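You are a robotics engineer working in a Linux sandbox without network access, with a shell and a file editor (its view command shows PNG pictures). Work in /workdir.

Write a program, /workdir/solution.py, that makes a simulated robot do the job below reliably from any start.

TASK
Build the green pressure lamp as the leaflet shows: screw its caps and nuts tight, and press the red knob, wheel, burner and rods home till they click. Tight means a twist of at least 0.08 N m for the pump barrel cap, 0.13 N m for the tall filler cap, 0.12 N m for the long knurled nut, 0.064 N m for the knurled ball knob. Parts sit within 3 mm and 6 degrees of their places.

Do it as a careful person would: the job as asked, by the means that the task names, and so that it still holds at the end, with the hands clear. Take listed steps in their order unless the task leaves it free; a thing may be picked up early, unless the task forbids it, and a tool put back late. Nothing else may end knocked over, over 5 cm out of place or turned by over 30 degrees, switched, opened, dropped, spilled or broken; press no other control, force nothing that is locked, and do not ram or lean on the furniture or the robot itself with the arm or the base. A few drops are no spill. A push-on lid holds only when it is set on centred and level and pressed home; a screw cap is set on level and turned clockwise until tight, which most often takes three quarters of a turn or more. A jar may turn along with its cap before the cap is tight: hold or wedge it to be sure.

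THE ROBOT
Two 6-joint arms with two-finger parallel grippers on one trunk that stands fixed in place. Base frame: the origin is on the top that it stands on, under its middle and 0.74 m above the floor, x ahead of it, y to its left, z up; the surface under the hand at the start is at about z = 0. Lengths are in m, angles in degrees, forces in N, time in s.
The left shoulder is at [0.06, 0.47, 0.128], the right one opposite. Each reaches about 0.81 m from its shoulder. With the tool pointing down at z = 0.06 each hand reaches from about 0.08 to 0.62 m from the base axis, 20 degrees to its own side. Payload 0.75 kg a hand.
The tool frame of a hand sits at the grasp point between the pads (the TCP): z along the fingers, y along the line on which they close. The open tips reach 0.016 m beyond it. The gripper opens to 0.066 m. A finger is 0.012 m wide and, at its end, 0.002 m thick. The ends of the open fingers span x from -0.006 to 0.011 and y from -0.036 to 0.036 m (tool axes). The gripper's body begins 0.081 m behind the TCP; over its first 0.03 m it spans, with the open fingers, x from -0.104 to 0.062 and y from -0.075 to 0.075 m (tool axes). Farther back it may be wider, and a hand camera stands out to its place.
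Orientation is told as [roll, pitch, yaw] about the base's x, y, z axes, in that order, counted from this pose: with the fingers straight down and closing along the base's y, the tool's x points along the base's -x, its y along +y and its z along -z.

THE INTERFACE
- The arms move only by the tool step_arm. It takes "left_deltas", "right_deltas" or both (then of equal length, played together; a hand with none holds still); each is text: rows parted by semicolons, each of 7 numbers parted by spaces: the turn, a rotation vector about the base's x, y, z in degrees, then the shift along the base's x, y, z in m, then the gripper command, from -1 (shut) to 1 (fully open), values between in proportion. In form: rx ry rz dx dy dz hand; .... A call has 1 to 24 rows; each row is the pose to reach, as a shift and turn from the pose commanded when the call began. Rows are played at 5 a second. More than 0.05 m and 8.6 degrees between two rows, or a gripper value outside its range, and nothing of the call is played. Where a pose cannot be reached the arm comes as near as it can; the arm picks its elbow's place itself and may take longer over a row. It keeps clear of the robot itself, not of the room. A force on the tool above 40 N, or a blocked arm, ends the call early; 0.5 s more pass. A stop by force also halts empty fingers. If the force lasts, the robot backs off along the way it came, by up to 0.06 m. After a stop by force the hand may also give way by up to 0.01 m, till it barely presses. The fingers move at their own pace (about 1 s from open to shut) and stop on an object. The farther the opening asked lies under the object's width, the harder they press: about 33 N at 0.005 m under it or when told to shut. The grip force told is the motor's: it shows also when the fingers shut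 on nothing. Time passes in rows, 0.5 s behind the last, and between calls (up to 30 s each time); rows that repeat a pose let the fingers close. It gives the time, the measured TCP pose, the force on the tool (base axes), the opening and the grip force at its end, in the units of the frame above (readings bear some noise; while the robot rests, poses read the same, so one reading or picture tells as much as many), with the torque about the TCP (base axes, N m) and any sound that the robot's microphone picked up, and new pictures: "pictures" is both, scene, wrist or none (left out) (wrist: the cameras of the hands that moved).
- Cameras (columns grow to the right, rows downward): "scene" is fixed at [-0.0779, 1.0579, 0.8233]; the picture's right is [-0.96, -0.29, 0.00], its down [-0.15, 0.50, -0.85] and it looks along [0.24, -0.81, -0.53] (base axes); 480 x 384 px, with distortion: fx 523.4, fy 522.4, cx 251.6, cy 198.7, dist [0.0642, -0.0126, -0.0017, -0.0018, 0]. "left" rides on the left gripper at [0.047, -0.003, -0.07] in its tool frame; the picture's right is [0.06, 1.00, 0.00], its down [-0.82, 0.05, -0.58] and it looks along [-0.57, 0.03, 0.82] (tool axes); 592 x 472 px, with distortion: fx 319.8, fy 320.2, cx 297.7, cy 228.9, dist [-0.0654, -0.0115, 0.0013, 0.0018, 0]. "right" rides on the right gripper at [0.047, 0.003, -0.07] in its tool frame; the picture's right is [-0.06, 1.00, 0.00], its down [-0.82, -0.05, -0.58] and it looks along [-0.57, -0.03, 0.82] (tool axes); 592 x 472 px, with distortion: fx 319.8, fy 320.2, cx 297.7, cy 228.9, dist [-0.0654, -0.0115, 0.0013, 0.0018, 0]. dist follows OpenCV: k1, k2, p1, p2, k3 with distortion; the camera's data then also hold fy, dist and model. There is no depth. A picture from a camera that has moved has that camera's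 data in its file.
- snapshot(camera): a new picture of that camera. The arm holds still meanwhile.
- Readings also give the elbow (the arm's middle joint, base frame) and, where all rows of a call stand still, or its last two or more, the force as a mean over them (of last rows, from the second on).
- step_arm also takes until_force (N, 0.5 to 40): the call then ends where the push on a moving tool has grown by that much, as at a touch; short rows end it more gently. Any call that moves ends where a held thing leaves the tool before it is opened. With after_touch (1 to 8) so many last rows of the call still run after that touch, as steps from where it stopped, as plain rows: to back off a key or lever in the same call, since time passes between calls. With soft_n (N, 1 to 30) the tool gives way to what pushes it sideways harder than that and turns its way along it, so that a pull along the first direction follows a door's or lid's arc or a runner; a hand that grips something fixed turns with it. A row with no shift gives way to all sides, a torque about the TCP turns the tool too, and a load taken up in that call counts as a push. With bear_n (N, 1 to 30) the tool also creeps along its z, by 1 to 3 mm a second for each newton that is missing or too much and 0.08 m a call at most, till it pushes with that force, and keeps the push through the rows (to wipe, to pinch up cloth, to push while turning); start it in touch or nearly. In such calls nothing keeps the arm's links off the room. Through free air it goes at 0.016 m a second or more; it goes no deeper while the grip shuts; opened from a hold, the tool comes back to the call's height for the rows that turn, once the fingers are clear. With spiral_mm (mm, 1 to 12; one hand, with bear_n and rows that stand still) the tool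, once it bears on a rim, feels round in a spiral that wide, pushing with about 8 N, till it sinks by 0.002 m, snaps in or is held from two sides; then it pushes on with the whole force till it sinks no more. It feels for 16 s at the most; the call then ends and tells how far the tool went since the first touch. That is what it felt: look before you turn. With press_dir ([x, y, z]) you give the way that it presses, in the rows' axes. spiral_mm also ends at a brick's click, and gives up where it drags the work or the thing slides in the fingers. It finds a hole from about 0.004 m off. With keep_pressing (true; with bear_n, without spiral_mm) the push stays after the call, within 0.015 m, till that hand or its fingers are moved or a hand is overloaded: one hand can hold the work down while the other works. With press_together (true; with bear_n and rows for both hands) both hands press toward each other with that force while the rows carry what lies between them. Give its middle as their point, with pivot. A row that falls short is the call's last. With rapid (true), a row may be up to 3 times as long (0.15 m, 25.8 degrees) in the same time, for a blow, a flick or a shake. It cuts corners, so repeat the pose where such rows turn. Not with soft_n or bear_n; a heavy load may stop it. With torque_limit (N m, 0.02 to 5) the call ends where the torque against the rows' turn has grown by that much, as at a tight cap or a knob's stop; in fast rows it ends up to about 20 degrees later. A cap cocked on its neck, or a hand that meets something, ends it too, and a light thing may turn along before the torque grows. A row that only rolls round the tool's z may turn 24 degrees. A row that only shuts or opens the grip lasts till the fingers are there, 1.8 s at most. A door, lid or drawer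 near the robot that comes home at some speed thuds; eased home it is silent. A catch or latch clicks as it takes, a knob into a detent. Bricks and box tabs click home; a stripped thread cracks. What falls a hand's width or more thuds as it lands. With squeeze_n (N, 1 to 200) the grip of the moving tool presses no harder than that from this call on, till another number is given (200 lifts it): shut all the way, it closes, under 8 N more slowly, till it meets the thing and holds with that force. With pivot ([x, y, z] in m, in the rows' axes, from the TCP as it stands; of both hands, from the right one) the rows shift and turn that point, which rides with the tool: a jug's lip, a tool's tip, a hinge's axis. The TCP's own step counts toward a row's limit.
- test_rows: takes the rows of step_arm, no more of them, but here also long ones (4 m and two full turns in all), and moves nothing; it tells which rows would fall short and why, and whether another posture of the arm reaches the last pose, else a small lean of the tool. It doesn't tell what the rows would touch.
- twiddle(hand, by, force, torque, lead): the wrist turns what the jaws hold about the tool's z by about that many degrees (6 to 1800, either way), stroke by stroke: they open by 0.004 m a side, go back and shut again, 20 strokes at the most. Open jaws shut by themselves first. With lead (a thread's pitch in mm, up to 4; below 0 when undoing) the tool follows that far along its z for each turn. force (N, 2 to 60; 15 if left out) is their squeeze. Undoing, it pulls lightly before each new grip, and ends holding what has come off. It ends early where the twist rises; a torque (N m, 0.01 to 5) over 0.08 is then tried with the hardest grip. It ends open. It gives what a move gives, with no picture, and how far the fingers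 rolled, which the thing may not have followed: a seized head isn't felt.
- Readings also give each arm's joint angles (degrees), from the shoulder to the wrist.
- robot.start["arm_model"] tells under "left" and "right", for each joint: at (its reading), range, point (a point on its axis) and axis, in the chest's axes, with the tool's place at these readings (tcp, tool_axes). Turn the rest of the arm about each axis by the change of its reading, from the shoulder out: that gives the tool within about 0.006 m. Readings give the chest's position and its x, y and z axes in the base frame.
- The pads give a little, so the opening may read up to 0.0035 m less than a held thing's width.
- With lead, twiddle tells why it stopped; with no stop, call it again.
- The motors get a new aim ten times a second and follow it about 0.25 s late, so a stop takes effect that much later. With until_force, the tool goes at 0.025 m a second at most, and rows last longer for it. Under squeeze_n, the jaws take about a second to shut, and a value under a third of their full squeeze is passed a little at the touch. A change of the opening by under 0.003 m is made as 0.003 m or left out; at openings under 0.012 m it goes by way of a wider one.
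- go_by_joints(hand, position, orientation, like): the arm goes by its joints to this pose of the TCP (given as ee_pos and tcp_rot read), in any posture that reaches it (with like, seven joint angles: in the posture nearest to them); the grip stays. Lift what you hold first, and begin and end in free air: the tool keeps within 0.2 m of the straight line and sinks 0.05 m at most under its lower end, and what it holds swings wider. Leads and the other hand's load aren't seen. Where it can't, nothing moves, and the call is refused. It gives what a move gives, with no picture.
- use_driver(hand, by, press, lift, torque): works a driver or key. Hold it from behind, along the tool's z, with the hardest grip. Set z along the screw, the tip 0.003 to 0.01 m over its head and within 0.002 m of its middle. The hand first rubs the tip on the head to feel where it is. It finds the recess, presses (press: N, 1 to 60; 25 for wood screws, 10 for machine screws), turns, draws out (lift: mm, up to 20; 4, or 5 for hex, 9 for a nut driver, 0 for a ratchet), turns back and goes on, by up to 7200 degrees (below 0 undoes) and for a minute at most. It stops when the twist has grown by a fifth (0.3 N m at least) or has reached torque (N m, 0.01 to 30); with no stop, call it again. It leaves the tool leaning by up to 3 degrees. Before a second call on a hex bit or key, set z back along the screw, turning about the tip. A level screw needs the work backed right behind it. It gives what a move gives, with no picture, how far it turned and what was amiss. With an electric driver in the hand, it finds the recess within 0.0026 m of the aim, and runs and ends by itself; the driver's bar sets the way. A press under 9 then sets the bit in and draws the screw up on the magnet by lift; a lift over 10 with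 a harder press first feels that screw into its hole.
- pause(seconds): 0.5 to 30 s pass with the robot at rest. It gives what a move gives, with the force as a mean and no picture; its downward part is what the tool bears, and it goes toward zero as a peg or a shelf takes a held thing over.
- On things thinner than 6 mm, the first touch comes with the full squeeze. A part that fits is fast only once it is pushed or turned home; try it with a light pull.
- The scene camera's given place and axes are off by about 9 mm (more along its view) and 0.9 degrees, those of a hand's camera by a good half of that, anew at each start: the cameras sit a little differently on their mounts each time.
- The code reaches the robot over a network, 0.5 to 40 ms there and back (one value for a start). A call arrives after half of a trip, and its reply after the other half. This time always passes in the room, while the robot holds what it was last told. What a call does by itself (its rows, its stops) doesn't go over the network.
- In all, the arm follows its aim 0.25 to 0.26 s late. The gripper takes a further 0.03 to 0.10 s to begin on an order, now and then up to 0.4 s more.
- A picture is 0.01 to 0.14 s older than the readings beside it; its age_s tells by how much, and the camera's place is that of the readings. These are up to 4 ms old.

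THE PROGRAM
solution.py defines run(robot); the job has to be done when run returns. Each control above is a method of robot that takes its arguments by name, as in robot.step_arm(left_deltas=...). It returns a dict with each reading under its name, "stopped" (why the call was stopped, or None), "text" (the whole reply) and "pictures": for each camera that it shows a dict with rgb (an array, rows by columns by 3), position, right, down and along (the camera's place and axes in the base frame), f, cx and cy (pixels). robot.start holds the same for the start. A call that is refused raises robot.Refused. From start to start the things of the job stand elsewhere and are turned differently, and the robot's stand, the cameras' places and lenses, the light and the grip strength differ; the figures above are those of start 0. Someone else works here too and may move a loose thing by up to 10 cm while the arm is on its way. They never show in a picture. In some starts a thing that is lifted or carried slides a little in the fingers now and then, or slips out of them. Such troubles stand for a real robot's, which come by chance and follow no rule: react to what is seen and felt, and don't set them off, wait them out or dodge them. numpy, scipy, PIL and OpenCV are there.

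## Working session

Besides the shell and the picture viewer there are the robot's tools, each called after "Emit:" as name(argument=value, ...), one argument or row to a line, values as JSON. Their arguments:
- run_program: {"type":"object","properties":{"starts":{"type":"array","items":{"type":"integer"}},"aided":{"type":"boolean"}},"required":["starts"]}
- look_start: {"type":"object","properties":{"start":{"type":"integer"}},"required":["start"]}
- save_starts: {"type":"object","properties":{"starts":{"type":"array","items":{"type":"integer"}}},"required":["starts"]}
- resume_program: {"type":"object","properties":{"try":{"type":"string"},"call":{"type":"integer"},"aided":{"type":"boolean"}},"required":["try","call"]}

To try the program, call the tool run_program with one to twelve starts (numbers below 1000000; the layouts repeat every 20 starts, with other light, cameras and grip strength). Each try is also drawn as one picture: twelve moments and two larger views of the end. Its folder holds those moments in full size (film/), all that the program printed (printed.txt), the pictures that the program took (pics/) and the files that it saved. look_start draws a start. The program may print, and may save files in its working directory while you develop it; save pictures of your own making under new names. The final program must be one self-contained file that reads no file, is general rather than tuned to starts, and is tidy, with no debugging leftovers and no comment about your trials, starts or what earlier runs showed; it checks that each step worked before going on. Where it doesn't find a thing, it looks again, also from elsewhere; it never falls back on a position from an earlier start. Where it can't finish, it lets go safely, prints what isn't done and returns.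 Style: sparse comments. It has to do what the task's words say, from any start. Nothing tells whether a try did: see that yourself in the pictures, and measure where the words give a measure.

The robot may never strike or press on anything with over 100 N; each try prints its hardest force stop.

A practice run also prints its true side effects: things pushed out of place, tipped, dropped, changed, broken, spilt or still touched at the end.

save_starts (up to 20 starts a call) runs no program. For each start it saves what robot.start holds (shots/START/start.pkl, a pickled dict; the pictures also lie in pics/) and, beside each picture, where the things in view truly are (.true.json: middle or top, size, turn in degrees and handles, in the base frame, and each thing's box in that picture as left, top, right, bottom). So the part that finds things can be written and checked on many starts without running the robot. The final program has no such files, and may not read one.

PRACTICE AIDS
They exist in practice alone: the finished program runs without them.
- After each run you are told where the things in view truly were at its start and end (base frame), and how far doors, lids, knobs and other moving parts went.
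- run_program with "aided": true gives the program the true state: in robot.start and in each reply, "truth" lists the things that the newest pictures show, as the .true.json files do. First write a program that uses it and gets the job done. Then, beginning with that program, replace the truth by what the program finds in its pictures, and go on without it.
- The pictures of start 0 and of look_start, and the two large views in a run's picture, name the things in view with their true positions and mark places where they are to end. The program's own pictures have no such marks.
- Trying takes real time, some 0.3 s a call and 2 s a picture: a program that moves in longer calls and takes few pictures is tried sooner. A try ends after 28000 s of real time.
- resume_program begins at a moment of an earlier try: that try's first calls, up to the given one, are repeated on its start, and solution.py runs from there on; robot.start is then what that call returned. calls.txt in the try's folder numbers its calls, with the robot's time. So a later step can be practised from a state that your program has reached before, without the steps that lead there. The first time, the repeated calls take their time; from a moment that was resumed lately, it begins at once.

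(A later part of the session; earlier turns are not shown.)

```bash
cd /workdir/dev; cat p6_find.py p7_plan.py p8_survey.py
```

```text
# ---------------------------------------------------------------- finding things

class Chart:
    """A picture made ready for searching: undistorted maps of edges by direction, of colours and of what is hidden."""

    HALF = np.array([330, 264])
    COARSE = 4

    def __init__(self, view, known):
        self.view = view
        grid = np.stack(np.meshgrid(*[np.arange(-h, h, dtype=np.float32) for h in self.HALF]), -1)
        rgb = view.sample(view.rgb, grid)
        coarse = grid[2::self.COARSE, 2::self.COARSE]
        depth, stuff, _ = (v.reshape(coarse.shape[:2]) for v in cast(known + view.hands, view.T[:3, 3], view.rays(coarse.reshape(-1, 2))))
        blind = cv2.dilate((np.isin(stuff, (FINGER, BODY)) | ~view.within(coarse)).astype(np.uint8), np.ones((3, 3)))
        self.depth = np.pad(np.where(blind, 0, depth)[1:-1, 1:-1], 1)
        tones = rgb @ OPPONENT.T
        gx, gy = (cv2.Sobel(tones, -1, *d) / 4 for d in ((1, 0), (0, 1)))
        xx, xy, yy = (gx * gx).sum(2), (gx * gy).sum(2), (gy * gy).sum(2)
        power = (xx + yy) / (2 * cv2.blur(tones[..., 0], (5, 5)) + 80) ** 2
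        strength, angle = power / (power + 0.06 ** 2), np.arctan2(2 * xy, xx - yy)
        self.edges = []
        for a in np.arange(8) * np.pi / 4:
            edge = cv2.dilate(strength * np.maximum(np.cos(angle - np.float32(a)), 0) ** 2, np.ones((3, 3)))
            self.edges.append((100 * (cv2.blur(edge, (3, 3)) - 0.5 * cv2.blur(edge, (21, 21)))).astype(np.int8))
        self.edges = np.array(self.edges)
        tones = view.tones(cv2.blur(rgb, (3, 3)))
        self.colours = np.array([(100 * evidence(stuff, tones)).astype(np.int8) for stuff in range(ANY + 1)])

    def at(self, uv):
        u, v = (np.clip(uv[..., k] + self.HALF[k] + 0.5, 0, 2 * self.HALF[k] - 1).astype(np.int32) for k in (0, 1))
        return v, u

    def tint(self, stuff, P):
        """The evidence for the stuff at the points, 0 where they cannot be seen."""
        v, u = self.at(self.view.project(P))
        seen = self.depth[v // self.COARSE, u // self.COARSE] > norm(P - self.view.T[:3, 3], axis=-1) - 12 * MM
        return self.colours[stuff, v, u] * seen / 100

    def scores(self, thing, shifts, step=6.0, inset=2.5):
        """For each shift of the thing: the sums of edge and of colour evidence, and the number of points seen."""
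        view = self.view
        edges = Edges(view, [thing], [thing], step, whole=True)
        P = edges.P.astype(np.float32) + shifts[:, None].astype(np.float32)
        uv = view.project(P)
        v, u = self.at(uv)
        seen = self.depth[v // self.COARSE, u // self.COARSE] > norm(P - view.T[:3, 3], axis=2) - 12 * MM
        way = np.round(np.arctan2(*edges.normal.T[::-1]) / (np.pi / 8)).astype(int) % 8
        colour = 0
        for side, stuff, other in zip((-inset, inset), edges.stuff, edges.stuff[::-1]):
            there = self.at(uv + side * edges.normal)
            colour = colour + np.where(stuff == GREY, -0.5 * np.maximum(self.colours[(other, *there)], 0),
                                       self.colours[(stuff, *there)])
        return np.array([(self.edges[way, v, u] * seen).sum(1) / 100, (colour * seen).sum(1) / 100, seen.sum(1)])


def square(half, pitch):
    s = np.arange(-half, half + pitch / 2, pitch) * MM
    return np.array([(x, y, 0) for x in s for y in s])


def lock(world, view, half):
    """Finds the tank within half millimetres of where it is thought to be, and the board from there."""
    tank, arm = world.things['tank'], view.arm
    chart, shifts = Chart(view, []), square(half, 4)
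    _, colour, seen = chart.scores(tank, shifts, 14.0, 7.0)
    shift = shifts[np.argmax(colour / (seen + 60))]
    middle = tank.T[:3, 3] + 0.06 * Z
    g = view.slopes((middle + shift)[None])[0]
    H = np.c_[g, np.cross(middle + shift, g)] @ -arm.camera_sway(len(world.P))
    world.update(H, g @ shift, 7 ** 2 * np.eye(2))


def polish(thing, views, known, S):
    """Fits one part to several pictures; returns the share of its edges that matched, and their number."""
    start, hits = thing.local, np.zeros(0)
    for reach in (9, 4, 3):
        seen = [(view, Edges(view, [thing], [thing, *known, *view.hands], 3.5)) for view in views]
        seen = [(view, edges) for view, edges in seen if len(edges.P)]
        if not seen:
            return 0.0, 0
        centre = apply(thing.T, thing.cloud.mean(0))
        J = np.vstack([np.c_[e.push, np.cross(e.P - centre, e.push)] for _, e in seen])
        offsets, merit = (np.vstack(v) for v in zip(*[crossings(view, e, reach) for view, e in seen]))
        L = lever(centre - thing.T[:3, 3])
        z0 = np.linalg.solve(L, gap(thing.local, start))
        d, _, _, hits = match(J, offsets, merit, S, z0, explore(J, offsets, merit, S, reach) if reach > 4 else np.zeros(6))
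        thing.local = nudge(thing.local, L @ d)
    return hits.mean(), len(hits)


def attitudes(part, fallen):
    """The turns in which a part may stand, or lie."""
    if part.name == 'burner':
        return [rot(Z * yaw) @ rot(Y * 72 * DEG) @ rot(Z * roll * DEG) for yaw in np.arange(40) * 9 * DEG
                for roll in ((150, 180, 210, 0, 45, 90, 270, 315) if fallen else (150, 180, 210))]
    radius, height = np.ptp(part.cloud, axis=0)[1:] / (2, 1)
    n = int(np.clip(height / (0.8 * MM), 24, 60))
    lying = [rot(Z * yaw) @ rot(Y * 90 * DEG) for yaw in np.arange(n) * 2 * np.pi / n]
    if not fallen:
        return lying[:n // 2] if part.name == 'nut' else [np.eye(3)]
    standing = [rot(Z * yaw * DEG) @ R for R in (np.eye(3), rot(X * np.pi))[:2 - (part.name in REVERSIBLE)]
                for yaw in (range(0, 360, 30) if len(part.shapes) > 1 else (0,))]
    return standing * int(height < 5 * radius) + lying * int(height > 0.85 * radius and part.name != 'hood')


def candidates(part, charts, known, zone, fallen, extra=()):
    """The poses in the zone (two corners) that best explain the pictures, as (share, number, pose)."""
    low, high = np.array(zone, float) * MM
    counts = np.ceil((high - low) / 0.11).astype(int)
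    size, clutter = (high - low) / counts, cKDTree(np.vstack([apply(t.T, t.cloud) for t in known[1:]]))
    grid = np.array(list(itertools.product(*[np.arange(-s / 2, s / 2 + 2 * MM, 3 * MM) for s in size], [0.0])))
    stuff, rough = part.shapes[0].stuff[-2 if part.name == 'hood' else 2], []
    for tile in np.ndindex(*counts):
        centre = np.r_[low + (np.array(tile) + 0.5) * size, 0]
        level, sky = floor(centre + grid), centre + 30 * Z
        top = np.maximum(30 - cast(known, sky, unit(grid - 30 * Z))[0], 0)
        ground = np.r_[(grid + level[:, None] * Z)[top < 0.06], (grid + top[:, None] * Z)[(top > 0.06) & fallen]]
        for R in attitudes(part, fallen):
            centre[2] = ((part.middle - part.cloud) @ R[2]).max()
            shifts = ground[clutter.query(centre + ground, distance_upper_bound=5 * MM)[0] > 5 * MM]
            if stuff in (BRASS, GREEN, RED, DARK):
                marks = (centre + shifts)[:, None] + min(4 * MM, centre[2] / 3) * np.array([X, -X, Y, -Y])
                shifts = shifts[sum(chart.tint(stuff, marks).mean(1) for chart in charts) > 0.3]
            if len(shifts):
                thing = part.at(frame(centre - R @ part.middle, R))
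                edge, colour, seen = sum(chart.scores(thing, shifts) for chart in charts)
                score = (edge + 0.25 * colour) / (seen + 0.3 * seen.max() + 20)
                for _ in range(3):
                    k = score.argmax()
                    rough.append((score[k], centre + shifts[k], shifted(thing.local, shifts[k])))
                    score[norm(shifts - shifts[k], axis=1) < 15 * MM] = -9
    chosen = []
    for score, place, T in sorted(rough, key=lambda r: -r[0]):
        near = [other for at, other in chosen if norm(place - at) < 10 * MM]
        new = all(T[:3, 2] @ other[:3, 2] < 0.8 for other in near) and len(near) < 1 + 2 * fallen
        if len(chosen) < 5 + 9 * fallen and score > 0 and new:
            chosen.append((place, T))
    loose = spread([3, 3, 2 + 2 * fallen], 10 if part.name == 'burner' else [3 + 3 * fallen, 3 + 3 * fallen, 8])
    ghosts = [part.at(T) for T in (*extra, *[T for _, T in chosen])]
    return [(*polish(ghost, [chart.view for chart in charts], known, loose), ghost.local) for ghost in ghosts]


def enough(part):
    """The share of a part's edges that has to match. Any straight edge looks much like a thin part that lies."""
    if part.name in LARGE:
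        return 0.33 if part.name == 'burner' else 0.45
    return 0.55 if part.sizes.max() > 30 * MM and abs(part.T[2, 2]) < 0.3 else 0.45


def find(world, zones, views, fallen=False, extra=()):
    """Enters the parts that the pictures show in their zones; the best match has first claim to a spot."""
    known, options = list(world.things.values()), []
    charts = [Chart(view, known) for view in views if view.placed]
    for name, zone in zones.items() if charts else ():
        middle = np.r_[np.mean(zone, 0) * MM, 0]
        near = sorted(charts, key=lambda chart: norm(chart.view.T[:3, 3] + 0.2 * chart.view.T[:3, 2] - middle))
        likely = [*extra, HOMES[name]] if name in HOMES else extra
        for share, count, T in candidates(world.kit[name], near[:4 if name in LARGE or fallen else 9], known, zone,
                                          fallen, likely):
            merit = share * count / (count + 6) - enough(world.kit[name].at(T))
            options.append((merit + 0.015 * (T[2, 2] - 1) * fallen, name, T))
    say('  find', ' '.join('%s %.2f %s' % (name, merit, pose(T)) for merit, name, T in sorted(options, key=lambda o: -o[0])[:3]))  #D
    for merit, name, T in sorted(options, key=lambda option: -option[0]):
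        others = cKDTree(np.vstack([apply(t.T, t.cloud) for t in world.things.values()][1:]))
        crowded = (others.query(apply(T, world.kit[name].outline))[0] < 3 * MM).mean() > (0.5 if fallen else 0.2)
        if merit > 0 and name not in world.things and not crowded:
            world.put(name, T, spread(1, 3))


def track(views, part, near, far):
    """Fits one part to pictures. It is taken to have moved far only where that explains them clearly better.
    Returns whether it was seen."""
    world, need = views[0].arm.world, enough(part)
    before = world.save()
    best, most = before, max(need - 0.15, 0.26)
    for cov, handicap in ((near, 0.0), (0.2 * far, 0.08), (far, 0.13)):
        world.load(before)
        world.blur(part, cov)
        share = world.fit(views, world.stack(part)) - handicap
        if share > most:
            best, most = world.save(), share
        if most > need + 0.15:
            break
    world.load(best)
    return best is not before


def spin(views, part, limit):
    """Turns a part about its axis, with all that stands on it, to where it clearly best matches the pictures.
    Gives the angle."""
    world, start, scores = views[0].arm.world, part.local, {}
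    for angle in range(-limit, limit + 1, 2):
        part.local, hits = start @ spot(0, 0, 0, angle), []
        for view in views:
            edges = Edges(view, world.stack(part), [*world.things.values(), *view.hands], 4.0)
            turning = np.abs((np.cross(part.T[:3, 2], edges.P - part.T[:3, 3]) * edges.push).sum(1)) > 0.15 / DEG
            if turning.any():
                offsets, merit = crossings(view, edges, 4)
                hits += list((merit * np.exp(-0.5 * (offsets / 1.5) ** 2)).max(1)[turning])
        scores[angle] = sum(hits) / (len(hits) + 15) + 0.06 * (angle == 0)
    best = max(scores, key=scores.get)
    part.local = start @ spot(0, 0, 0, best)
    say('   spin', part.name, best, '%.2f at0 %.2f' % (max(scores.values()), scores[0] - 0.06))  #D
    return best


# ---------------------------------------------------------------- planning

LEAFLET = np.array([(0.255 + 0.65 * z, y, z) for y in np.arange(-0.2, 0.221, 0.03) for z in np.arange(0, 0.25, 0.03)])
HOUSING = [(0, 0, 0.082), *itertools.product((-0.055, 0.055), (-0.055, 0.055), (0.04,))]
HAND_CLOUD = np.vstack([hull.cloud(15 * MM) for hull in HAND])
STRAIN = np.array([1.0, 1.0, 0.8, 0.5, 0.4, 0.25])
REST = np.array([-20, -15, 75, 0, 105, 0]) * DEG
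WIDE = 15 * MM


def floor(P):
    """The height of the board, of the table, or of the clutter that may lie at the board's ends."""
    x, y = P[..., 0], np.abs(P[..., 1])
    return np.where(y > 0.45, 0.08, np.where((np.abs(x - 0.03) < 0.162) & (y < 0.413), BOARD_TOP * MM, 0))


def strain(Q):
    """How near the joints are to their limits, from 0 upward; infinite beyond them."""
    room = np.nan_to_num(np.minimum(Q - LIMITS[0], LIMITS[1] - Q), nan=-1)
    stretch = 5 * np.exp(-np.abs(Q[..., 2] - LIMITS[0, 2]) / (13 * DEG))
    return np.where(room.min(-1) > 0, np.exp(-np.abs(room) / (10 * DEG)).sum(-1) + stretch, np.inf)


def between(A, B, pitch=4 * MM):
    """Poses along the straight line from A to B."""
    d = gap(B, A)
    return np.array([nudge(A, d * s) for s in np.linspace(0, 1, 2 + int(max(norm(d[:3]), 0.1 * norm(d[3:])) / pitch))])


class Room:
    """What one arm has to keep clear of, as points with radii."""

    def __init__(self, arm, skip=(), close=(), postures=()):
        """The things in close may be come near to; postures are those that the other arm is going to take."""
        self.arm, other, world = arm, arm.other, arm.world
        foot = apply(arm.base, -arm.shoulder)
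        groups = [(LEAFLET, 0.02), (np.linspace(foot, foot + 0.7 * Z, 24), 0.055)]
        groups += [(apply(a.base, np.linspace((x, y, -0.1), (x, y, 0), 6)), radius)
                   for a in (arm, other) for x, y, radius in HOUSING]
        groups += [(apply(t.T, t.cloud), 0) for t in world.things.values() if t not in (*skip, *close, arm.held)]
        groups += [(apply(step.place.pose(world), world.kit[step.name].cloud), 0) for step in STEPS
                   if step.name in world.last_seen and step.name not in world.things]
        for q in [other.q] * (other not in skip) + [q for q in postures if np.isfinite(q).all()]:
            T, joints = other.posed(q)
            groups += [(apply(T, HAND_CLOUD), 0.01), *[(apply(T @ t.local, t.cloud[::2]), 0.003) for t in other.fingers],
                       (np.linspace(joints[1:3], joints[2:4], 12).reshape(-1, 3), 0.055)]
        self.strict = sum(len(points) for points, _ in groups)
        groups += [(apply(t.T, t.cloud), 0) for t in close]
        self.points = np.vstack([points for points, _ in groups]).astype(np.float32)
        self.radii = np.concatenate([np.full(len(points), radius) for points, radius in groups])
        self.tree = cKDTree(self.points)

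    def margins(self, Q, opening, load=None):
        """How far the hand and its load (points in the tool's axes) stay clear at each posture."""
        margins = np.full(len(Q), -1.0)
        valid = np.flatnonzero(np.isfinite(strain(Q)))
        for k in np.array_split(valid, len(valid) // 24 + 1) if len(valid) else ():
            margins[k] = self.measure(*self.arm.posed(Q[k]), opening, load)
< truncated lines 268-308 >
...][:, None, :3, 3] - tips, axis=2)
            need = np.minimum((tight - 1.5 * MM + 0.25 * np.maximum(away - 2 * np.abs(tight), 0)).min(1), wide)
            for k in range(1, len(Q), 12):
                blocked = np.flatnonzero(self.margins(Q[k:k + 12], opening, load) < need[k:k + 12])
                if len(blocked):
                    return Q[:max(k + blocked[0] - 1, 1)]
            return Q

        def grow(tree, target):
            branch = min(tree, key=lambda branch: norm((branch[-1] - target) * STRAIN))
            tree.append(np.r_[branch, leg(branch[-1], target)[1:]])
            return tree[-1][-1]

        trees = [[q[None]] for q in ends]
        for n, target in enumerate([ends[1], *self.samples(ends, 500)]):
            target = grow(trees[n % 2], target)
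            if np.allclose(grow(trees[1 - n % 2], target), target):
                break
        else:
            if wide == WIDE and arm.held is not None:
                return self.route(goal, opening, 0.6 * WIDE)
            raise Trouble(f'the {arm.side} arm finds no clear way')
        path = np.r_[trees[0][-1], trees[1][-1][-2::-1]]
        for _ in range(40 * (n > 0)):
            i, j = np.sort(RANDOM.integers(-5, len(path) + 5, 2).clip(0, len(path) - 1))
            cut = leg(path[i], path[j])
            if np.allclose(cut[-1], path[j]) and len(cut) <= j - i:
                path = np.r_[path[:i], cut, path[j + 1:]]
        return path

    def samples(self, ends, count):
        """Random postures between and round the ends, ever more widely strewn."""
        wild = np.linspace(0.4, 1.5, count)[:, None]
        Q = ends[0] + RANDOM.uniform(-0.5, 1.5, (count, 1)).clip(0, 1) * (ends[1] - ends[0])
        T = self.arm.posed(Q)[0]
        T[:, :3, 3] += wild * (RANDOM.normal((0, 0, 0.1), 0.08, (count, 3)) - 0.05 * T[:, :3, 2])
        moved = self.arm.solve(T)
        Q = Q + wild * RANDOM.normal([0, -20, -5, 0, 0, 0], [20, 15, 15, 8, 15, 15], Q.shape) * DEG
        Q = np.where(np.isfinite(strain(moved))[:, None] & (RANDOM.random((count, 1)) < 0.7), moved, Q)
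        return Q[np.isfinite(strain(Q))]


def travel(arm, goal, opening=None):
    """Goes to a posture through free air. Fingers that are to open wider wait with it if they have no room yet."""
    if opening is not None and opening < arm.opening - 5 * MM:
        arm.grip(opening)
    room, widest = Room(arm), max(arm.opening, opening or 0)
    cramped = widest > arm.opening + 2 * MM and room.margins(arm.q[None], widest)[0] < 8 * MM
    path = room.route(goal, arm.opening if cramped else widest)
    path[0] = arm.q
    if opening is not None and not cramped:
        arm.hand = 2 * opening / OPEN - 1
    if not arm.follow(path, 30 * MM if arm.held is None else 24 * MM, True):
        raise Trouble(f'the {arm.side} arm was stopped on its way')
    if cramped:
        arm.grip(opening)
    if room.margins(arm.q[None], arm.opening)[0] > 6 * MM:
        arm.anchor()


def park(arm):
    travel(arm, REST * [1 if arm.side == 'left' else -1, 1, 1, 1, 1, 1], OPEN)


def line(arm, goal, stride=15 * MM):
    """Moves the tool straight to a pose."""
    Q = arm.solve(between(arm.T, goal))
    if not np.isfinite(Q).all() or np.abs(np.diff(Q, axis=0)).max() > 20 * DEG:
        raise Trouble(f'the {arm.side} arm cannot reach that far')
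    if not arm.follow(Q - Q[0] + arm.q, stride):
        raise Trouble(f'the {arm.side} arm was stopped')
    arm.idle, arm.sure = arm.surplus(), False


def withdraw(arm):
    """Draws the open hand out from between the parts, upward or back along the fingers."""
    room, back, choices = Room(arm), -arm.T[:3, 2], []
    for way, length in itertools.product((Z, unit(Z + back), back), (0.03, 0.045, 0.06, 0.08)):
        goal = shifted(arm.T, way * length)
        margins = room.margins(arm.solve(between(arm.T, goal)), arm.opening)
        choices.append((min(margins[-1], WIDE) + 5 * min(margins.min() - margins[0], 0) - 0.03 * length, goal))
    line(arm, max(choices, key=lambda choice: choice[0])[1])


def creep(arm, goal, point):
    """One small move to the goal, minding most where a point of the tool gets to, and sparing joints that would
    have to turn back. Returns whether there was anything to gain."""
    weight = 1 / np.r_[0.15 * MM, 0.15 * MM, 0.5 * MM, 0.4 * DEG, 0.4 * DEG, 0.4 * DEG]
    e = weight * gap(goal @ frame(point), arm.T @ frame(point))
    J = weight[:, None] * lever(-arm.T[:3, :3] @ point) @ np.kron(np.eye(2), arm.base[:3, :3]) @ arm.J
    least, best = e @ e - 3, None
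    for free in np.array(list(itertools.product((0, 1), repeat=6))[1:]):
        dq = np.linalg.solve((J * free).T @ (J * free) + np.eye(6) / DEG ** 2, (J * free).T @ e)
        cost = norm(J @ dq - e) ** 2 + free @ ((np.sign(dq) != arm.slack) * [2, 30, 15, 2, 3, 1] + 0.2)
        if cost < least:
            least, best = cost, dq
    say('     creep', e / weight / np.r_[[MM] * 3, [DEG] * 3], None if best is None else best / DEG, arm.slack, arm.force)  #D
    if best is not None and not arm.follow(np.array([arm.q, arm.q + best]), 4 * MM):
        raise Trouble(f'the {arm.side} arm was stopped')
    return best is not None


def above(arm, goal, point):
    return apply(arm.T, point)[2] - apply(goal, point)[2]


def steer(arm, goal, point, steps=4, spare=1.2 * MM):
    """Creeps to the goal; the tool may stay under it by spare."""
    for _ in range(steps):
        height = above(arm, goal, point)
        if not creep(arm, shifted(goal, np.clip(height, -spare, 0) * Z), point):
            break


def lower(arm, goal, point):
    """Creeps down the upright line to the goal, or until the tool meets something; returns how far it fell short."""
    calm = max(arm.force[2], 3.0)
    for k in range(60):
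        height = above(arm, goal, point)
        stride = min(height, 2.5 * MM) if height < 9 * MM or k < 2 else min(height - 6.5 * MM, 10 * MM)
        if height < 0.7 * MM or not creep(arm, shifted(goal, (height - stride) * Z), point):
            break
        if height - above(arm, goal, point) > 0.7 * stride:
            calm = min(max(arm.force[2], 2.0), calm + 1.5)
        if arm.force[2] > calm + 6:
            break
    return above(arm, goal, point)


def sights(arm, target, distances, slopes):
    """Postures from which the camera sees the target clear of the fingers, with each one's line of sight."""
    grid = itertools.product(np.arange(0, 360, 15.0), slopes, (0, -35, 35, -70, 70, -110, 110), distances)
    way, slope, roll, far = (np.array(list(grid)) * [DEG, DEG, DEG, 1]).T
    V = spins(Z, way) @ spins(Y, np.pi / 2 + slope)
    R = V @ spins(Z, roll) @ rot(Y * 17 * DEG)
    Q = arm.solve(frames(target - far[:, None] * V[:, :, 2] - R @ arm.mount[:3, 3], R))
    k = np.isfinite(strain(Q))
    return Q[k], V[k, :, 2], far[k], roll[k]


def visit(arm, Q, cost, suits=None):
    """Goes to the cheapest of the postures Q that is clear and suits."""
    room = Room(arm)
    order = np.argsort(cost + 0.6 * strain(Q) + 0.15 * norm((Q - arm.q) * STRAIN, axis=1))[:1200]
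    for k in np.array_split(order, len(order) // 24 + 1):
        for i in k[room.margins(Q[k], OPEN) > WIDE + 8 * MM]:
            if suits is None or suits(i):
                return travel(arm, Q[i], OPEN)
    raise Trouble(f'the {arm.side} arm finds no place to look from')


def aim(arm, target, way, slope, far):
    """Points the camera at the target, as nearly as it can along that heading and slope (degrees)."""
    Q, lines, distance, roll = sights(arm, target, far * np.array([0.85, 1, 1.2]), slope + np.array([-24, -12, 0, 10]))
    wish = heading(way * DEG) * np.cos(slope * DEG) - Z * np.sin(slope * DEG)
    visit(arm, Q, 2 * norm(lines - wish, axis=1) + 2 * np.abs(distance / far - 1) + 0.3 * np.abs(roll))


# ---------------------------------------------------------------- looking round

SURVEY = [('left', (-30, 170), -30, 65), ('left', (0, 260), -80, 55), ('left', (-150, -40), -80, 55),
          ('right', (-140, -110), 70, 65), ('right', (-160, -240), 100, 70), ('right', (-20, -150), 100, 65),
          ('right', (40, -160), 30, 62), ('right', (110, -300), 0, 58), ('right', (-30, -320), 20, 70),
          ('right', (-50, -320), -40, 60), ('right', (40, -350), -50, 65)]


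def look(arm):
    """Takes a picture and places it by what stands firm."""
    view = arm.world.snap(arm)
    view.placed = arm.world.register(view)
    return view


def get_bearings(world):
    tank, views = world.put('tank', spot(0, 0, BOARD_TOP), spread([0.7, 0.7, 0.1], [0.1, 0.1, 1])), []
    for arm, side in ((world.left, 1), (world.right, -1)):
        for way, slope in ((-60, 55), (-40, 62), (-80, 50), (-55, 68)):
            aim(arm, np.array([0, 0.04 * side, 0.06]), way * side, slope, 0.3)
            view = world.snap(arm)
            any(world.fit([view], arm.fingers, 0.6, spread(0.3, 0.3)) > 0.6 for _ in range(3))
            before = world.save()
            lock(world, view, 100)
            if world.register(view, [world.board, tank], 0.47):
                views.append(view)
                arm.wood = view.wood
                break
            world.load(before)
        else:
            raise Trouble('the tank is not to be seen')
    return views


def survey(world):
    """Finds the board, both arms' errors and the parts."""
    views = get_bearings(world)
    for name, T in HOMES.items():
        if name not in ZONES:
            world.put(name, T, spread([0.7, 0.7, 0.1], [0.5, 0.5, 1]))
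    for side, at, way, slope in SURVEY:
        arm = getattr(world, side)
        aim(arm, np.r_[at, 15] * MM, way, slope, 0.3)
        views.append(look(arm))
    for _ in range(2):
        find(world, {name: zone for name, zone in ZONES.items() if name not in world.things}, views)


def by_nearness(world, point):
    return sorted(world.arms, key=lambda arm: norm(arm.base[:2, 3] - point[:2]))


def seek(world, step):
    """Looks for a part on the lamp if it was lost there, then under where it was seen last, and then ever farther off."""
    name, seat, views = step.name, step.place.pose(world), []
    last = world.last_seen.get(name, frame(np.r_[np.mean(ZONES.get(name, np.zeros((2, 2))), 0) * MM, 0]))
    start = last[:2, 3] / MM
    tiles = sorted(itertools.product((-220, -20, 110), range(-400, 401, 200)), key=lambda at: norm(at - start))
    stops = [(np.r_[start, 15], 130, [last]), *[(np.r_[at, 15], 110, []) for at in tiles]]
    if norm(start - seat[:2, 3] / MM) < 40:
        stops.insert(0, (apply(seat, world.kit[name].middle) / MM, 55,
                         [last, *[shifted(seat, h * Z) for h in np.arange(0, step.place.lift(world), 7 * MM)]]))
    for at, half, likely in stops:
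        for turn in (-50, 50, 0):
            for arm in by_nearness(world, at * MM):
                out = at * MM - arm.base[:3, 3]
                with contextlib.suppress(Trouble):
                    aim(arm, at * MM, np.arctan2(out[1], out[0]) / DEG + turn, 62 if at[2] < 50 else 45, 0.28)
                    views.append(look(arm))
                    break
        find(world, {name: np.minimum(at[:2] + [[-half], [half]], (200, 520))}, views[-6:], True, likely)
        with contextlib.suppress(Trouble):
            if name in world.things:
                return inspect(world, world.things[name])
    world.last_seen[name] = last
    raise Trouble(f'the {name} is nowhere to be seen')


def wide_hole(view, part, known, height):
    """The evidence that the nut's end at this height has the wide hole, not the narrow one; 0 where it is unseen."""
    P = apply(part.T, [r * MM * heading(a) + height * Z for r in (4.7, 8.2) for a in np.arange(12) * np.pi / 6])
    eye, uv = view.T[:3, 3], view.project(P)
    seen = view.within(uv) & (cast([part, *known, *view.hands], eye, unit(P - eye))[0] > norm(P - eye, axis=1) - 0.5 * MM)
    inner, outer = view.tones(view.sample(view.rgb, uv[None])[0])[:, 0].reshape(2, -1)
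    return (unit(eye - P[0]) @ part.T[:3, 2]) ** 2 * (ramp(outer - inner, 0.1, 0.6) * seen.reshape(2, -1).all(0)).mean()


def which_way(part, views, known):
    """Fits a part to the pictures, also end over end, and the ball every way round.
    Gives the best pose, its match and whether it is clearly the best."""
    R, middle = part.T[:3, :3], apply(part.T, part.middle)
    turns = attitudes(part, True) if part.name == 'ball' else [R, R @ rot(X * np.pi)][:2 - (part.name in LARGE)]
    ghosts = [part.at(frame(middle - R @ part.middle, R)) for R in turns]
    shares, counts = np.array([polish(ghost, views, known, spread(2, 5)) for ghost in ghosts]).T
    axes = np.array([ghost.T[:3, 2] for ghost in ghosts])
    merits = (shares - 0.3) * counts / max(counts.mean(), 1) + 0.03 * axes[:, 2]
    if part.name == 'nut':
        merits += [sum(wide_hole(view, ghost, known, 0) - wide_hole(view, ghost, known, 2 * part.middle[2])
                       for view in views) for ghost in ghosts]
    k = merits.argmax()
    lead = merits[k] - merits[axes @ axes[k] < 0.7].max(initial=-9)
    say('  inspect', part.name, shares[:2], counts[:2], merits[:2], 'best %.2f lead %.2f' % (shares[k], lead), pose(ghosts[k].T))  #D
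    return ghosts[k].T, shares.max(), lead >= {'nut': 0.5, 'ball': 0.06}.get(part.name, 0)


def inspect(world, part):
    """Looks closely at a part from two sides or more, and makes out which end is which."""
    views, axis, known = [], part.T[:3, 2], [t for t in world.things.values() if t is not part]
    points = apply(part.T, part.cloud)
    part.local = shifted(part.local, max((floor(points) - points[:, 2]).max(), 0) * Z)
    middle, outline = apply(part.T, part.middle), apply(part.T, part.outline)

    def suits(i):
        eye = middle - far[i] * lines[i]
        return (cast(known, eye, unit(outline - eye))[0] > norm(outline - eye, axis=1) - 2 * MM).mean() > clear

    for clear, arm in itertools.product((0.85, 0.85, 0.5, 0.1), by_nearness(world, middle)):
        Q, lines, far, roll = sights(arm, middle, np.array([0.13, 0.18, 0.24]) + part.sizes.max(), (28, 40, 52, 64))
        cost = 4 * np.abs(np.abs(lines @ axis) - 0.72) + 6 * far + 0.2 * np.abs(roll)
        for view in views:
            cost += 5 * np.maximum(lines @ unit(middle - view.T[:3, 3]) - 0.6, 0)
        with contextlib.suppress(Trouble):
            visit(arm, Q, cost, suits)
            views.append(look(arm))
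        T, share, certain = which_way(part, views, known)
        if len(views) > 1 and (certain or share < enough(part) - 0.08):
            break
    if share < enough(part) - 0.08:
        world.lose(part)
        raise Trouble(f'the {part.name} is not where it was')
    host = world.things['tank'] if middle[2] > 0.07 else world.board
    if len(part.shapes) == 1 and abs(T[2, 2]) < 0.9:
        T = T @ spot(0, 0, 0, np.arctan2(T[2, 1], T[2, 0]) / DEG)
    world.put(part.name, inv(host.T) @ T, spread(0.7, 1.5), host).firm = True
    if len(part.shapes) > 1:
        spin(views, part, 180)
```

```bash
cd /workdir; cat /tmp/seg; cat /tmp/tr.py | head -30; grep -n "TROUBLE\|^STEP\|^==\|DONE" runs/019_start116/out.txt | cut -c1-160 | head -60
```

```text
#!/bin/bash
awk -v a="STEP $2\$" '$0~a{f=1;next} /STEP /{f=0} f' /workdir/runs/${R:-013}_start$1/out.txt
import sys
sys.path.insert(0,'/workdir/dev')
from off import *
run,a,b,*keys=sys.argv[1:]
d,calls,fits=load_log(run)
last={}
for n in range(int(a),int(b)+1):
    for x in calls[n][2].get('truth') or []:
        if any(k in x['name'] for k in keys) and calls[n][0]=='snapshot':
            s=(x['centre'],x.get('yaw'),x.get('tilt'))
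            if last.get(x['name'])!=s: print(n,x['name'],*s)
            last[x['name']]=s
1939:1406/1368 TROUBLE the rod 1 is not where it was 
2115:1559/1509 TROUBLE the rod 2 does not go on 
2426:1811/1727 TROUBLE the rod 3 is not between the fingers 
2562:1925/1815 TROUBLE the rod 3 does not go on 
2727:2053/1914 TROUBLE the rod 3 does not go on 
2899:2192/2029 TROUBLE the rod 3 does not go on 
```

```bash
cd /workdir/dev; cat dbg.py exp9.py; cat params.json | cut -c1-600
```

```text
# ---- development logging
import os, pickle, time, traceback, sys
np.set_printoptions(precision=2, suppress=True, linewidth=200)
START = int(os.getcwd().split('start')[-1]) if 'start' in os.getcwd() else -1
OUT, LOG = open('out.txt', 'w'), open('log.pkl', 'wb')
LIMIT = 1e9
class TimeUp(Exception): pass
class Rec:
    def __init__(s, robot):
        s.r, s.start, s.Refused, s.n, s.clock = robot, robot.start, robot.Refused, 0, 0
    def __getattr__(s, name):
        def f(**k):
            if s.clock > LIMIT: raise TimeUp()
            try: r = getattr(s.r, name)(**k)
            except s.Refused as e:
                say('REFUSED', name, e); pickle.dump((name, k, str(e)), LOG); raise
            s.n += 1; s.clock = r.get('clock', s.clock); s.truth = r.get('truth')
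            pickle.dump((name, k, {**r, 'pictures': {c: {a: b for a, b in p.items() if a != 'rgb'} for c, p in (r.get('pictures') or {}).items()}}), LOG); LOG.flush()
            extra = [l for l in r.get('text', '').split('\n') if l and not l.startswith(('clock', 'left', 'right', 'chest'))]
            if name != 'snapshot' and (extra or r.get('stopped')): say('   >>', name, r.get('stopped'), '|'.join(extra)[:400])
            return r
        return f
REC = None
def say(*a): print('%d/%.0f' % (REC.n, REC.clock) if REC else '', *a, file=OUT, flush=True)
KEY = {'pump cap': 'pump barrel cap', 'filler cap': 'tall filler cap', 'nut': 'long knurled nut', 'ball': 'knurled ball knob'}
NOW = None
def truly():
    return [(t['yaw'], t['centre'][2]) for t in getattr(REC, 'truth', None) or [] if t['name'] == KEY.get(NOW)] if REC and 'truth' in vars(REC) else ''
def pose(T): return '(%.1f %.1f %.1f|%.1f %.1f %.1f)' % (*T[:3, 3] / MM, *rotvec(T[:3, :3]) / DEG)
_fit = World.fit
def fit_logged(self, views, things, *a, **k):
    before = [t.T for t in things]; cam = views[0].arm.camera()
    q = _fit(self, views, things, *a, **k)
    say('  fit', ''.join(v.arm.side[0] + str(v.n) for v in views), [t.name for t in things] if len(things) < 4 else len(things), '%.2f' % q, self.count, 'cam %.1f' % (norm(gap(cam, views[0].T)[:3]) / MM),
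        ' '.join('%s %.1f' % (t.name, norm(gap(t.T, b)[:3]) / MM) for t, b in zip(things, before) if norm(gap(t.T, b)[:3]) > .5 * MM))
    note(self, views, things, q)
    return q
def note(self, views, things, q):
    for view in views: pickle.dump(('fit', view.n, dict(side=view.arm.side, T=view.arm.camera(), q=q, hand={a.side: (a.T, a.opening) for a in self.arms}, fitted=[t.name for t in things], things={n: t.T for n, t in self.things.items()})), LOG)
_track = track
def track(views, part, *a):
    r = _track(views, part, *a); note(views[0].arm.world, views, [part], r); return r
World.fit = fit_logged
_snap = World.snap
def snap_logged(self, arm):
    view = _snap(self, arm); view.n = REC.n; return view
World.snap = snap_logged
def wrap_run(f):
    def run(robot):
        global REC
        REC = Rec(robot); t0 = time.time()
        pickle.dump(('start', None, {**robot.start, 'pictures': {c: {a: b for a, b in p.items() if a != 'rgb'} for c, p in robot.start['pictures'].items()}}), LOG)
        try: f(REC)
        except Exception: say(traceback.format_exc())
        say('END wall %.0f cpu %.0f' % (time.time() - t0, time.process_time())); LOG.flush()
    return run
def report(world):
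    import json, glob
    NAMES={'leather-cupped plunger':'plunger','fuel strainer':'strainer','perforated collar':'collar','burner plate':'plate','brass heat baffle':'baffle','straight generator':'generator','clean glass globe':'globe','frame top ring':'ring','green enamel hood':'hood','pump barrel cap':'pump cap','red pump knob':'knob','tall filler cap':'filler cap','black valve handwheel':'wheel','long knurled nut':'nut','twin-mantle burner':'burner'}
    tr = {NAMES.get(t['name']): np.array(t['centre']) for f in glob.glob(f'/workdir/shots/{START%20}/pics/*.true.json') for t in json.load(open(f))['things']}
    org = np.r_[tr['plate'][:2] - [.11, .175], 0]
    say('SURVEY', ' '.join('%s:%s' % (n, 'MISSING' if n not in world.things else '%.0f' % (norm(apply(world.things[n].T, (world.things[n].cloud.max(0) + world.things[n].cloud.min(0)) / 2) - tr[n] + org) / MM) if n in tr else pose(world.things[n].T)) for n in ZONES))

import io, glob
class _P(pickle.Pickler):
    def persistent_id(s, o):
        if isinstance(o, Rec): return 'robot'
        if isinstance(o, type) and globals().get(o.__name__) is o and o.__module__ == Rec.__module__: return o.__name__
class _U(pickle.Unpickler):
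    def persistent_load(s, k): return REC if k == 'robot' else globals()[k]
def checkpoint(world, tag):
    data = dict(P=world.P, members=[m.side if isinstance(m, Arm) else m.name for m in world.members],
                arms={a.side: {k: v for k, v in vars(a).items() if k not in ('world', 'other', 'fingers', 'held', 'body', 'forearm', 'view')} for a in world.arms},
                things={n: (t.local, None if t.parent is None else t.parent.name, t.slot, t.firm) for n, t in world.kit.items()}, known=list(world.things))
    pickle.dump(data, open('ck_%.1f.pkl' % REC.clock, 'wb')); say('CHECKPOINT', tag)
def restore(robot):
    f = sorted(glob.glob('/workdir/runs/*_start%d/ck_%.1f.pkl' % (START, robot.start['clock'])))[-1]
    d = pickle.load(open(f, 'rb')); world = World.__new__(World)
    world.robot, world.P, world.sounds = robot, d['P'], []
    world.troubles, world.last_seen, world.fixed, world.setbacks = (Trouble, robot.Refused, ValueError), {}, set(), 0
    world.board = Thing('board', SHAPES['board'])
    world.kit = {name: Thing(name, SHAPES[name.rstrip(' 1234')]) for name in ('tank', *PARTS)}
    for n, (local, parent, slot, firm) in d['things'].items():
        t = world.kit[n]; t.local, t.parent, t.slot, t.firm = local, world.kit.get(parent, world.board if parent == 'board' else None), slot, firm
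    world.things = {n: world.kit.get(n, world.board) for n in d['known']}
    world.arms = [Arm.__new__(Arm), Arm.__new__(Arm)]; world.left, world.right = world.arms
    for a, side, o in zip(world.arms, ('left', 'right'), world.arms[::-1]):
        vars(a).update(d['arms'][side]); a.world, a.other, a.held = world, o, None
        a.fingers = [Thing('finger', FINGERS[k], frame(k * Y * a.opening / 2), parent=a) for k in (-1, 1)]
        a.body, a.forearm = Thing('hand', HAND, parent=a), Thing('forearm', FOREARM)
    for a in world.arms: world.snap(a)
    world.members = [getattr(world, n) if n in ('left', 'right') else world.kit[n] for n in d['members']]
    say('RESTORED', f); return world
def begin(robot):
    if robot.start['clock'] > 1: return restore(robot)
    world = World(robot); survey(world); report(world); checkpoint(world, 'survey'); return world
STEP = {s.name: s for s in STEPS}
def do(world, names):
    global NOW
    for n in names:
        NOW = n; say('STEP', n); t0 = REC.clock
        ok = build_in(world, STEP[n])
        say('RESULT', n, ok, '%.0fs' % (REC.clock - t0), pose(world.things[n].local) if n in world.things else 'lost', world.sounds)
        if not any(a.held for a in world.arms): checkpoint(world, n)
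        if not ok: return False
    return True
ALL = [s.name for s in STEPS]
TRIES = 6
LIMIT = 3000
def run(robot):
    world = begin(robot)
    do(world, ALL)
    for a in world.arms: park(a)
run = wrap_run(run)
{
"ba_R": 12.4,
"ba_h": 22.0,
"ba_r": 9.1,
"bb_r": 6.3,
"bf_R": 36.85,
"bf_Ri": 9.57,
"bf_Ro": 12.87,
"bf_h": 10.57,
"bf_s": 6.69,
"bf_t": 1.13,
"bf_z2": 2.77,
"bf_z3": 2.42,
"bl": 318.82,
"bo_R": 6.11,
"bo_d": 42.03,
"bo_h": 12.75,
"bo_r": 2.94,
"bu_R": 7.88,
"bu_cr": 2.94,
"bu_cy": 26.05,
"bu_cz": 92.7,
"bu_h": 156.66,
"bu_l": 42.4,
"bu_m0": 44.65,
"bu_m1": 46.11,
"bu_mr": 10.55,
"bu_r": 5.85,
"bu_r0": 5.81,
"bu_sR": 8.23,
"bu_sr": 2.94,
"bu_sz": 78.53,
"bu_w": 15.05,
"bu_x": -13.98,
"bu_z0": 10.67,
"bu_z1": 13.78,
"bu_zb": 89.44,
"bu_zt": 96.27,
"bw": 819.32,
"bx": 29.69,
"cl_a": 120.0,
"cl_d": 87.33,
"cl_l": 34.64,
"cl_w": 14.58,
"cl_z": 25.2,
"co_R": 40.09,
"co_h": 45.76,
"co_r": 38.2,
"ct_R": 8.79,
"ct_r": 5.94,
"ct_z": 123.12,
"f_t": 0.65,
"f_xb": -1.6,
"f_xb2": -21.43,
"f_xf": 8.68,
"f_xf2": 20.17,
"f_y0": -0.05,
"f_yb": 5.54,
"f_yo": 24.15,
"fc_R": 14.49,
"fc_h": 21.15,
"fn_R": 11.17,
"fn_r": 8.11,
"fn_z": 79.73,
"gb_r": 3.4,
"ge_R": 5.25,
"ge_h": 81.92,
"ge_r": 2.85,
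"ge_t": 1.22,
"ge_z0": 11.59,
"ge_z1": 12.86,
"ge_z2": 76.84,
"gl_R": 49.2,
"gl_h": 99.0,
"gl_r": 46.51,
"hd_R": 65.42,
"hd_h": 52.7,
"hd_r": 3.89,
"hd_r1": 26.0,
"hd_r2": 28.96,
"hd_r3": 8.44,
"hd_z0": 8.0,
"hd_z1": 8.6,
"hd_z2": 24.6,
"hd_z3": 47.6,
"hd_z4": 48.3,
"nu_R": 10.3,
"nu_b": 6.0,
"nu_h": 30.0,
"nu_r": 3.3,
"pb_r": 8.04,
"pc_R": 13.5,
"pc_h": 14.12,
"pc_r": 3.5,
"peg_r": 5.43,
"peg_z": 22.28,
"pg_F": 7.24,
"pg_R": 7.5,
"pg_c": 7.0,
"pg_h": 64.61,
"pg_r": 2.96,
"pg_z0": 32.95,
"pg_z1": 36.15,
"pl_R": 66.97,
"pl_Ri": 50.7,
"pl_Ro": 52.96,
"pl_c": 9.74,
"pl_h": 8.45,
"pl_s": 6.65,
"pl_t": 2.45,
"pn_R": 9.93,
"pn_r": 7.4,
"pn_z": 75.98,
"rail_l": 129.5,
"rail_w": 7.6,
"rail_y": 32.0,
"rb_r": 3.7,
"rg_R": 66.94,
"rg_Ri": 50.79,
"rg_Ro": 52.88,
"rg_h": 9.79,
"rg_r": 3.3,
"rg_t": 2.71,
"rk_R": 9.79,
"rk_h": 14.53,
"ro_R": 5.16,
"ro_h": 94.06,
"ro_r": 2.95,
"ro_r2": 2.36,
"ro_t": 0.74,
"ro_z0": 82.1,
"ro_z1": 84.97,
"ro_z2": 90.9,
"sR": 33.99,
"sb_r": 8.05,
"sn_R": 10.45,
"sn_b": 7.28,
"sn_h": 20.1,
"sn_r": 7.38,
"sn_z": 13.01,
"st_R": 5.77,
"st_r": 3.09,
"st_z": 126.01,
"sz": 68.66,
"tR": 78.1,
"tR2": 77.22,
"tR3": 75.61,
"tz1": 52.0,
"tz2": 57.58,
"tz3": 60.59,
"tz4": 61.2,
"v_R": 7.46,
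"v_r": 3.31,
"v_z": 76.02,
"v_z2": 83.98,
"wh_R": 14.14,
"wh_h": 12.79,
"f_z": 15.29,
"f_sx": 24.5,
"f_sy": 28.0,
"f_sz": -41.0,
"bu_ce": 25.78,
"ba_b": 7.7,
"bu_m2": 8.59,
"bu_m3": 50.01,
"bu_m4": 10.94,
"bu_m5": 8.9,
"bu_m6": 78.57,
"ba_R0": 11.0,
"hd_f": 44.0,
"rail_py": 28.0,
"rail_pl": 109.7,
"rail_by": 16.0,
"rail_bl": 55.8,
"ba_z0": 3.0,
"ba_z1": 4.6,
"ba_z2": 7.2,
"ba_z3": 17.0,
"ba_z4": 21.6,
"ro_zc": 78.65
}
```

```bash
cd /workdir; grep -n "STEP\|RESULT" runs/019_start116/out.txt | cut -c1-140 | grep RESULT; for s in "pump cap" "filler cap" nut; do R=019 /tmp/seg 116 "$s" | grep "stroke" | cut -c1-170 | tail -5; done
```

```text
86:91/105 RESULT plunger True 62s (-0.5 -57.4 28.1|-0.1 0.4 -45.2) []
359:273/280 RESULT pump cap True 175s (-0.0 -58.4 67.6|-0.4 -1.6 -45.8) []
460:346/348 RESULT knob True 68s (0.4 -57.7 86.3|0.3 -1.7 -44.7) ['snap']
526:400/398 RESULT strainer True 50s (0.1 58.9 66.9|0.7 -0.2 -44.8) []
635:478/465 RESULT wheel True 67s (-58.2 0.2 76.1|0.7 -2.0 -0.7) ['snap']
873:634/629 RESULT filler cap True 164s (0.2 58.2 69.3|1.3 -0.2 -0.9) []
973:713/693 RESULT collar True 64s (0.0 0.6 63.9|-0.4 0.1 72.9) []
1062:767/741 RESULT plate True 48s (-0.2 0.8 110.2|0.2 0.0 0.9) []
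1136:815/790 RESULT baffle True 50s (-0.0 -0.5 113.0|0.2 -0.1 0.8) []
1200:865/839 RESULT generator True 49s (-26.7 0.4 116.0|0.1 -0.0 -45.4) []
1683:1205/1176 RESULT nut True 337s (-27.3 0.3 115.1|1.2 0.9 -44.7) []
1794:1282/1247 RESULT burner True 71s (-0.4 1.2 114.0|0.5 -0.0 -1.3) ['snap']
1987:1458/1424 RESULT rod 1 True 177s (42.2 -41.4 113.1|0.0 -0.1 0.3) ['snap']
2287:1698/1633 RESULT rod 2 True 209s (-42.1 -41.2 112.8|0.2 0.3 -103.8) ['snap']
3064:2320/2133 RESULT rod 3 False 501s (40.8 46.0 114.1|-0.2 0.1 116.5) []
213/218    stroke False borne 0.00 (0.0 -58.5 69.5|-2.0 -0.5 -45.8) tank (2.9 -5.9 12.2|-0.1 0.1 -4.3) [(-131.0, 0.089)]
224/229    stroke False borne 0.00 (0.1 -58.6 68.8|-2.0 -0.6 -45.8) tank (3.0 -6.0 12.2|-0.1 0.1 -5.0) [(50.0, 0.088)]
237/249    stroke False borne 0.02 (-0.0 -58.5 68.1|-1.9 -0.2 -45.8) tank (3.1 -6.2 12.2|-0.1 0.1 -5.5) [(-126.0, 0.087)]
256/266    stroke False borne 0.15 (0.1 -58.6 67.9|-1.5 -1.2 -45.9) tank (3.7 -5.7 12.2|-0.1 0.1 -5.6) [(-154.0, 0.087)]
269/276    stroke True borne 0.19 (0.0 -58.3 67.6|-0.4 -1.2 -45.6) tank (3.1 -5.2 12.2|-0.1 0.1 -5.6) [(-154.0, 0.087)]
579/566    stroke False borne 0.00 (0.3 58.1 71.7|0.1 -1.6 -0.8) tank (3.8 -5.6 12.3|-0.1 0.2 -5.7) [(93.0, 0.094)]
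589/578    stroke False borne 0.02 (0.4 58.0 71.0|-0.1 -1.7 -0.8) tank (3.8 -5.8 12.3|-0.0 0.2 -5.7) [(-87.0, 0.094)]
600/590    stroke False borne 0.00 (0.5 58.1 70.1|0.1 -1.7 -0.8) tank (3.8 -5.6 12.3|-0.0 0.2 -5.6) [(93.0, 0.093)]
613/610    stroke False borne 0.02 (0.6 58.0 69.5|-0.0 -1.7 -0.8) tank (3.8 -5.5 12.3|-0.0 0.2 -5.6) [(-87.0, 0.092)]
630/625    stroke True borne 0.23 (0.7 58.1 69.1|0.9 -0.7 -0.8) tank (3.0 -5.1 12.3|-0.0 0.2 -5.7) [(-108.0, 0.092)]
1116/1082    stroke False borne 0.00 (-27.1 0.0 115.9|1.0 0.9 -45.3) tank (-3.5 1.9 12.3|-0.0 0.2 -10.5) [(135.0, 0.143)]
1129/1102    stroke False borne 0.00 (-27.2 0.0 115.2|0.9 0.9 -45.3) tank (-3.3 2.0 12.3|-0.0 0.2 -10.1) [(-46.0, 0.142)]
1158/1131    stroke False borne 0.16 (-27.3 0.2 115.0|1.4 0.1 -45.1) tank (-3.7 1.3 12.3|-0.0 0.2 -10.3) [(-108.0, 0.142)]
1186/1156    stroke False borne 0.18 (-27.2 0.4 115.0|1.6 0.4 -44.9) tank (-4.5 0.1 12.3|-0.0 0.2 -11.7) [(-121.0, 0.142)]
1201/1170    stroke True borne 0.23 (-27.3 0.4 115.0|1.4 0.9 -44.8) tank (-5.6 -0.3 12.3|-0.0 0.2 -11.3) [(-124.0, 0.142)]
```

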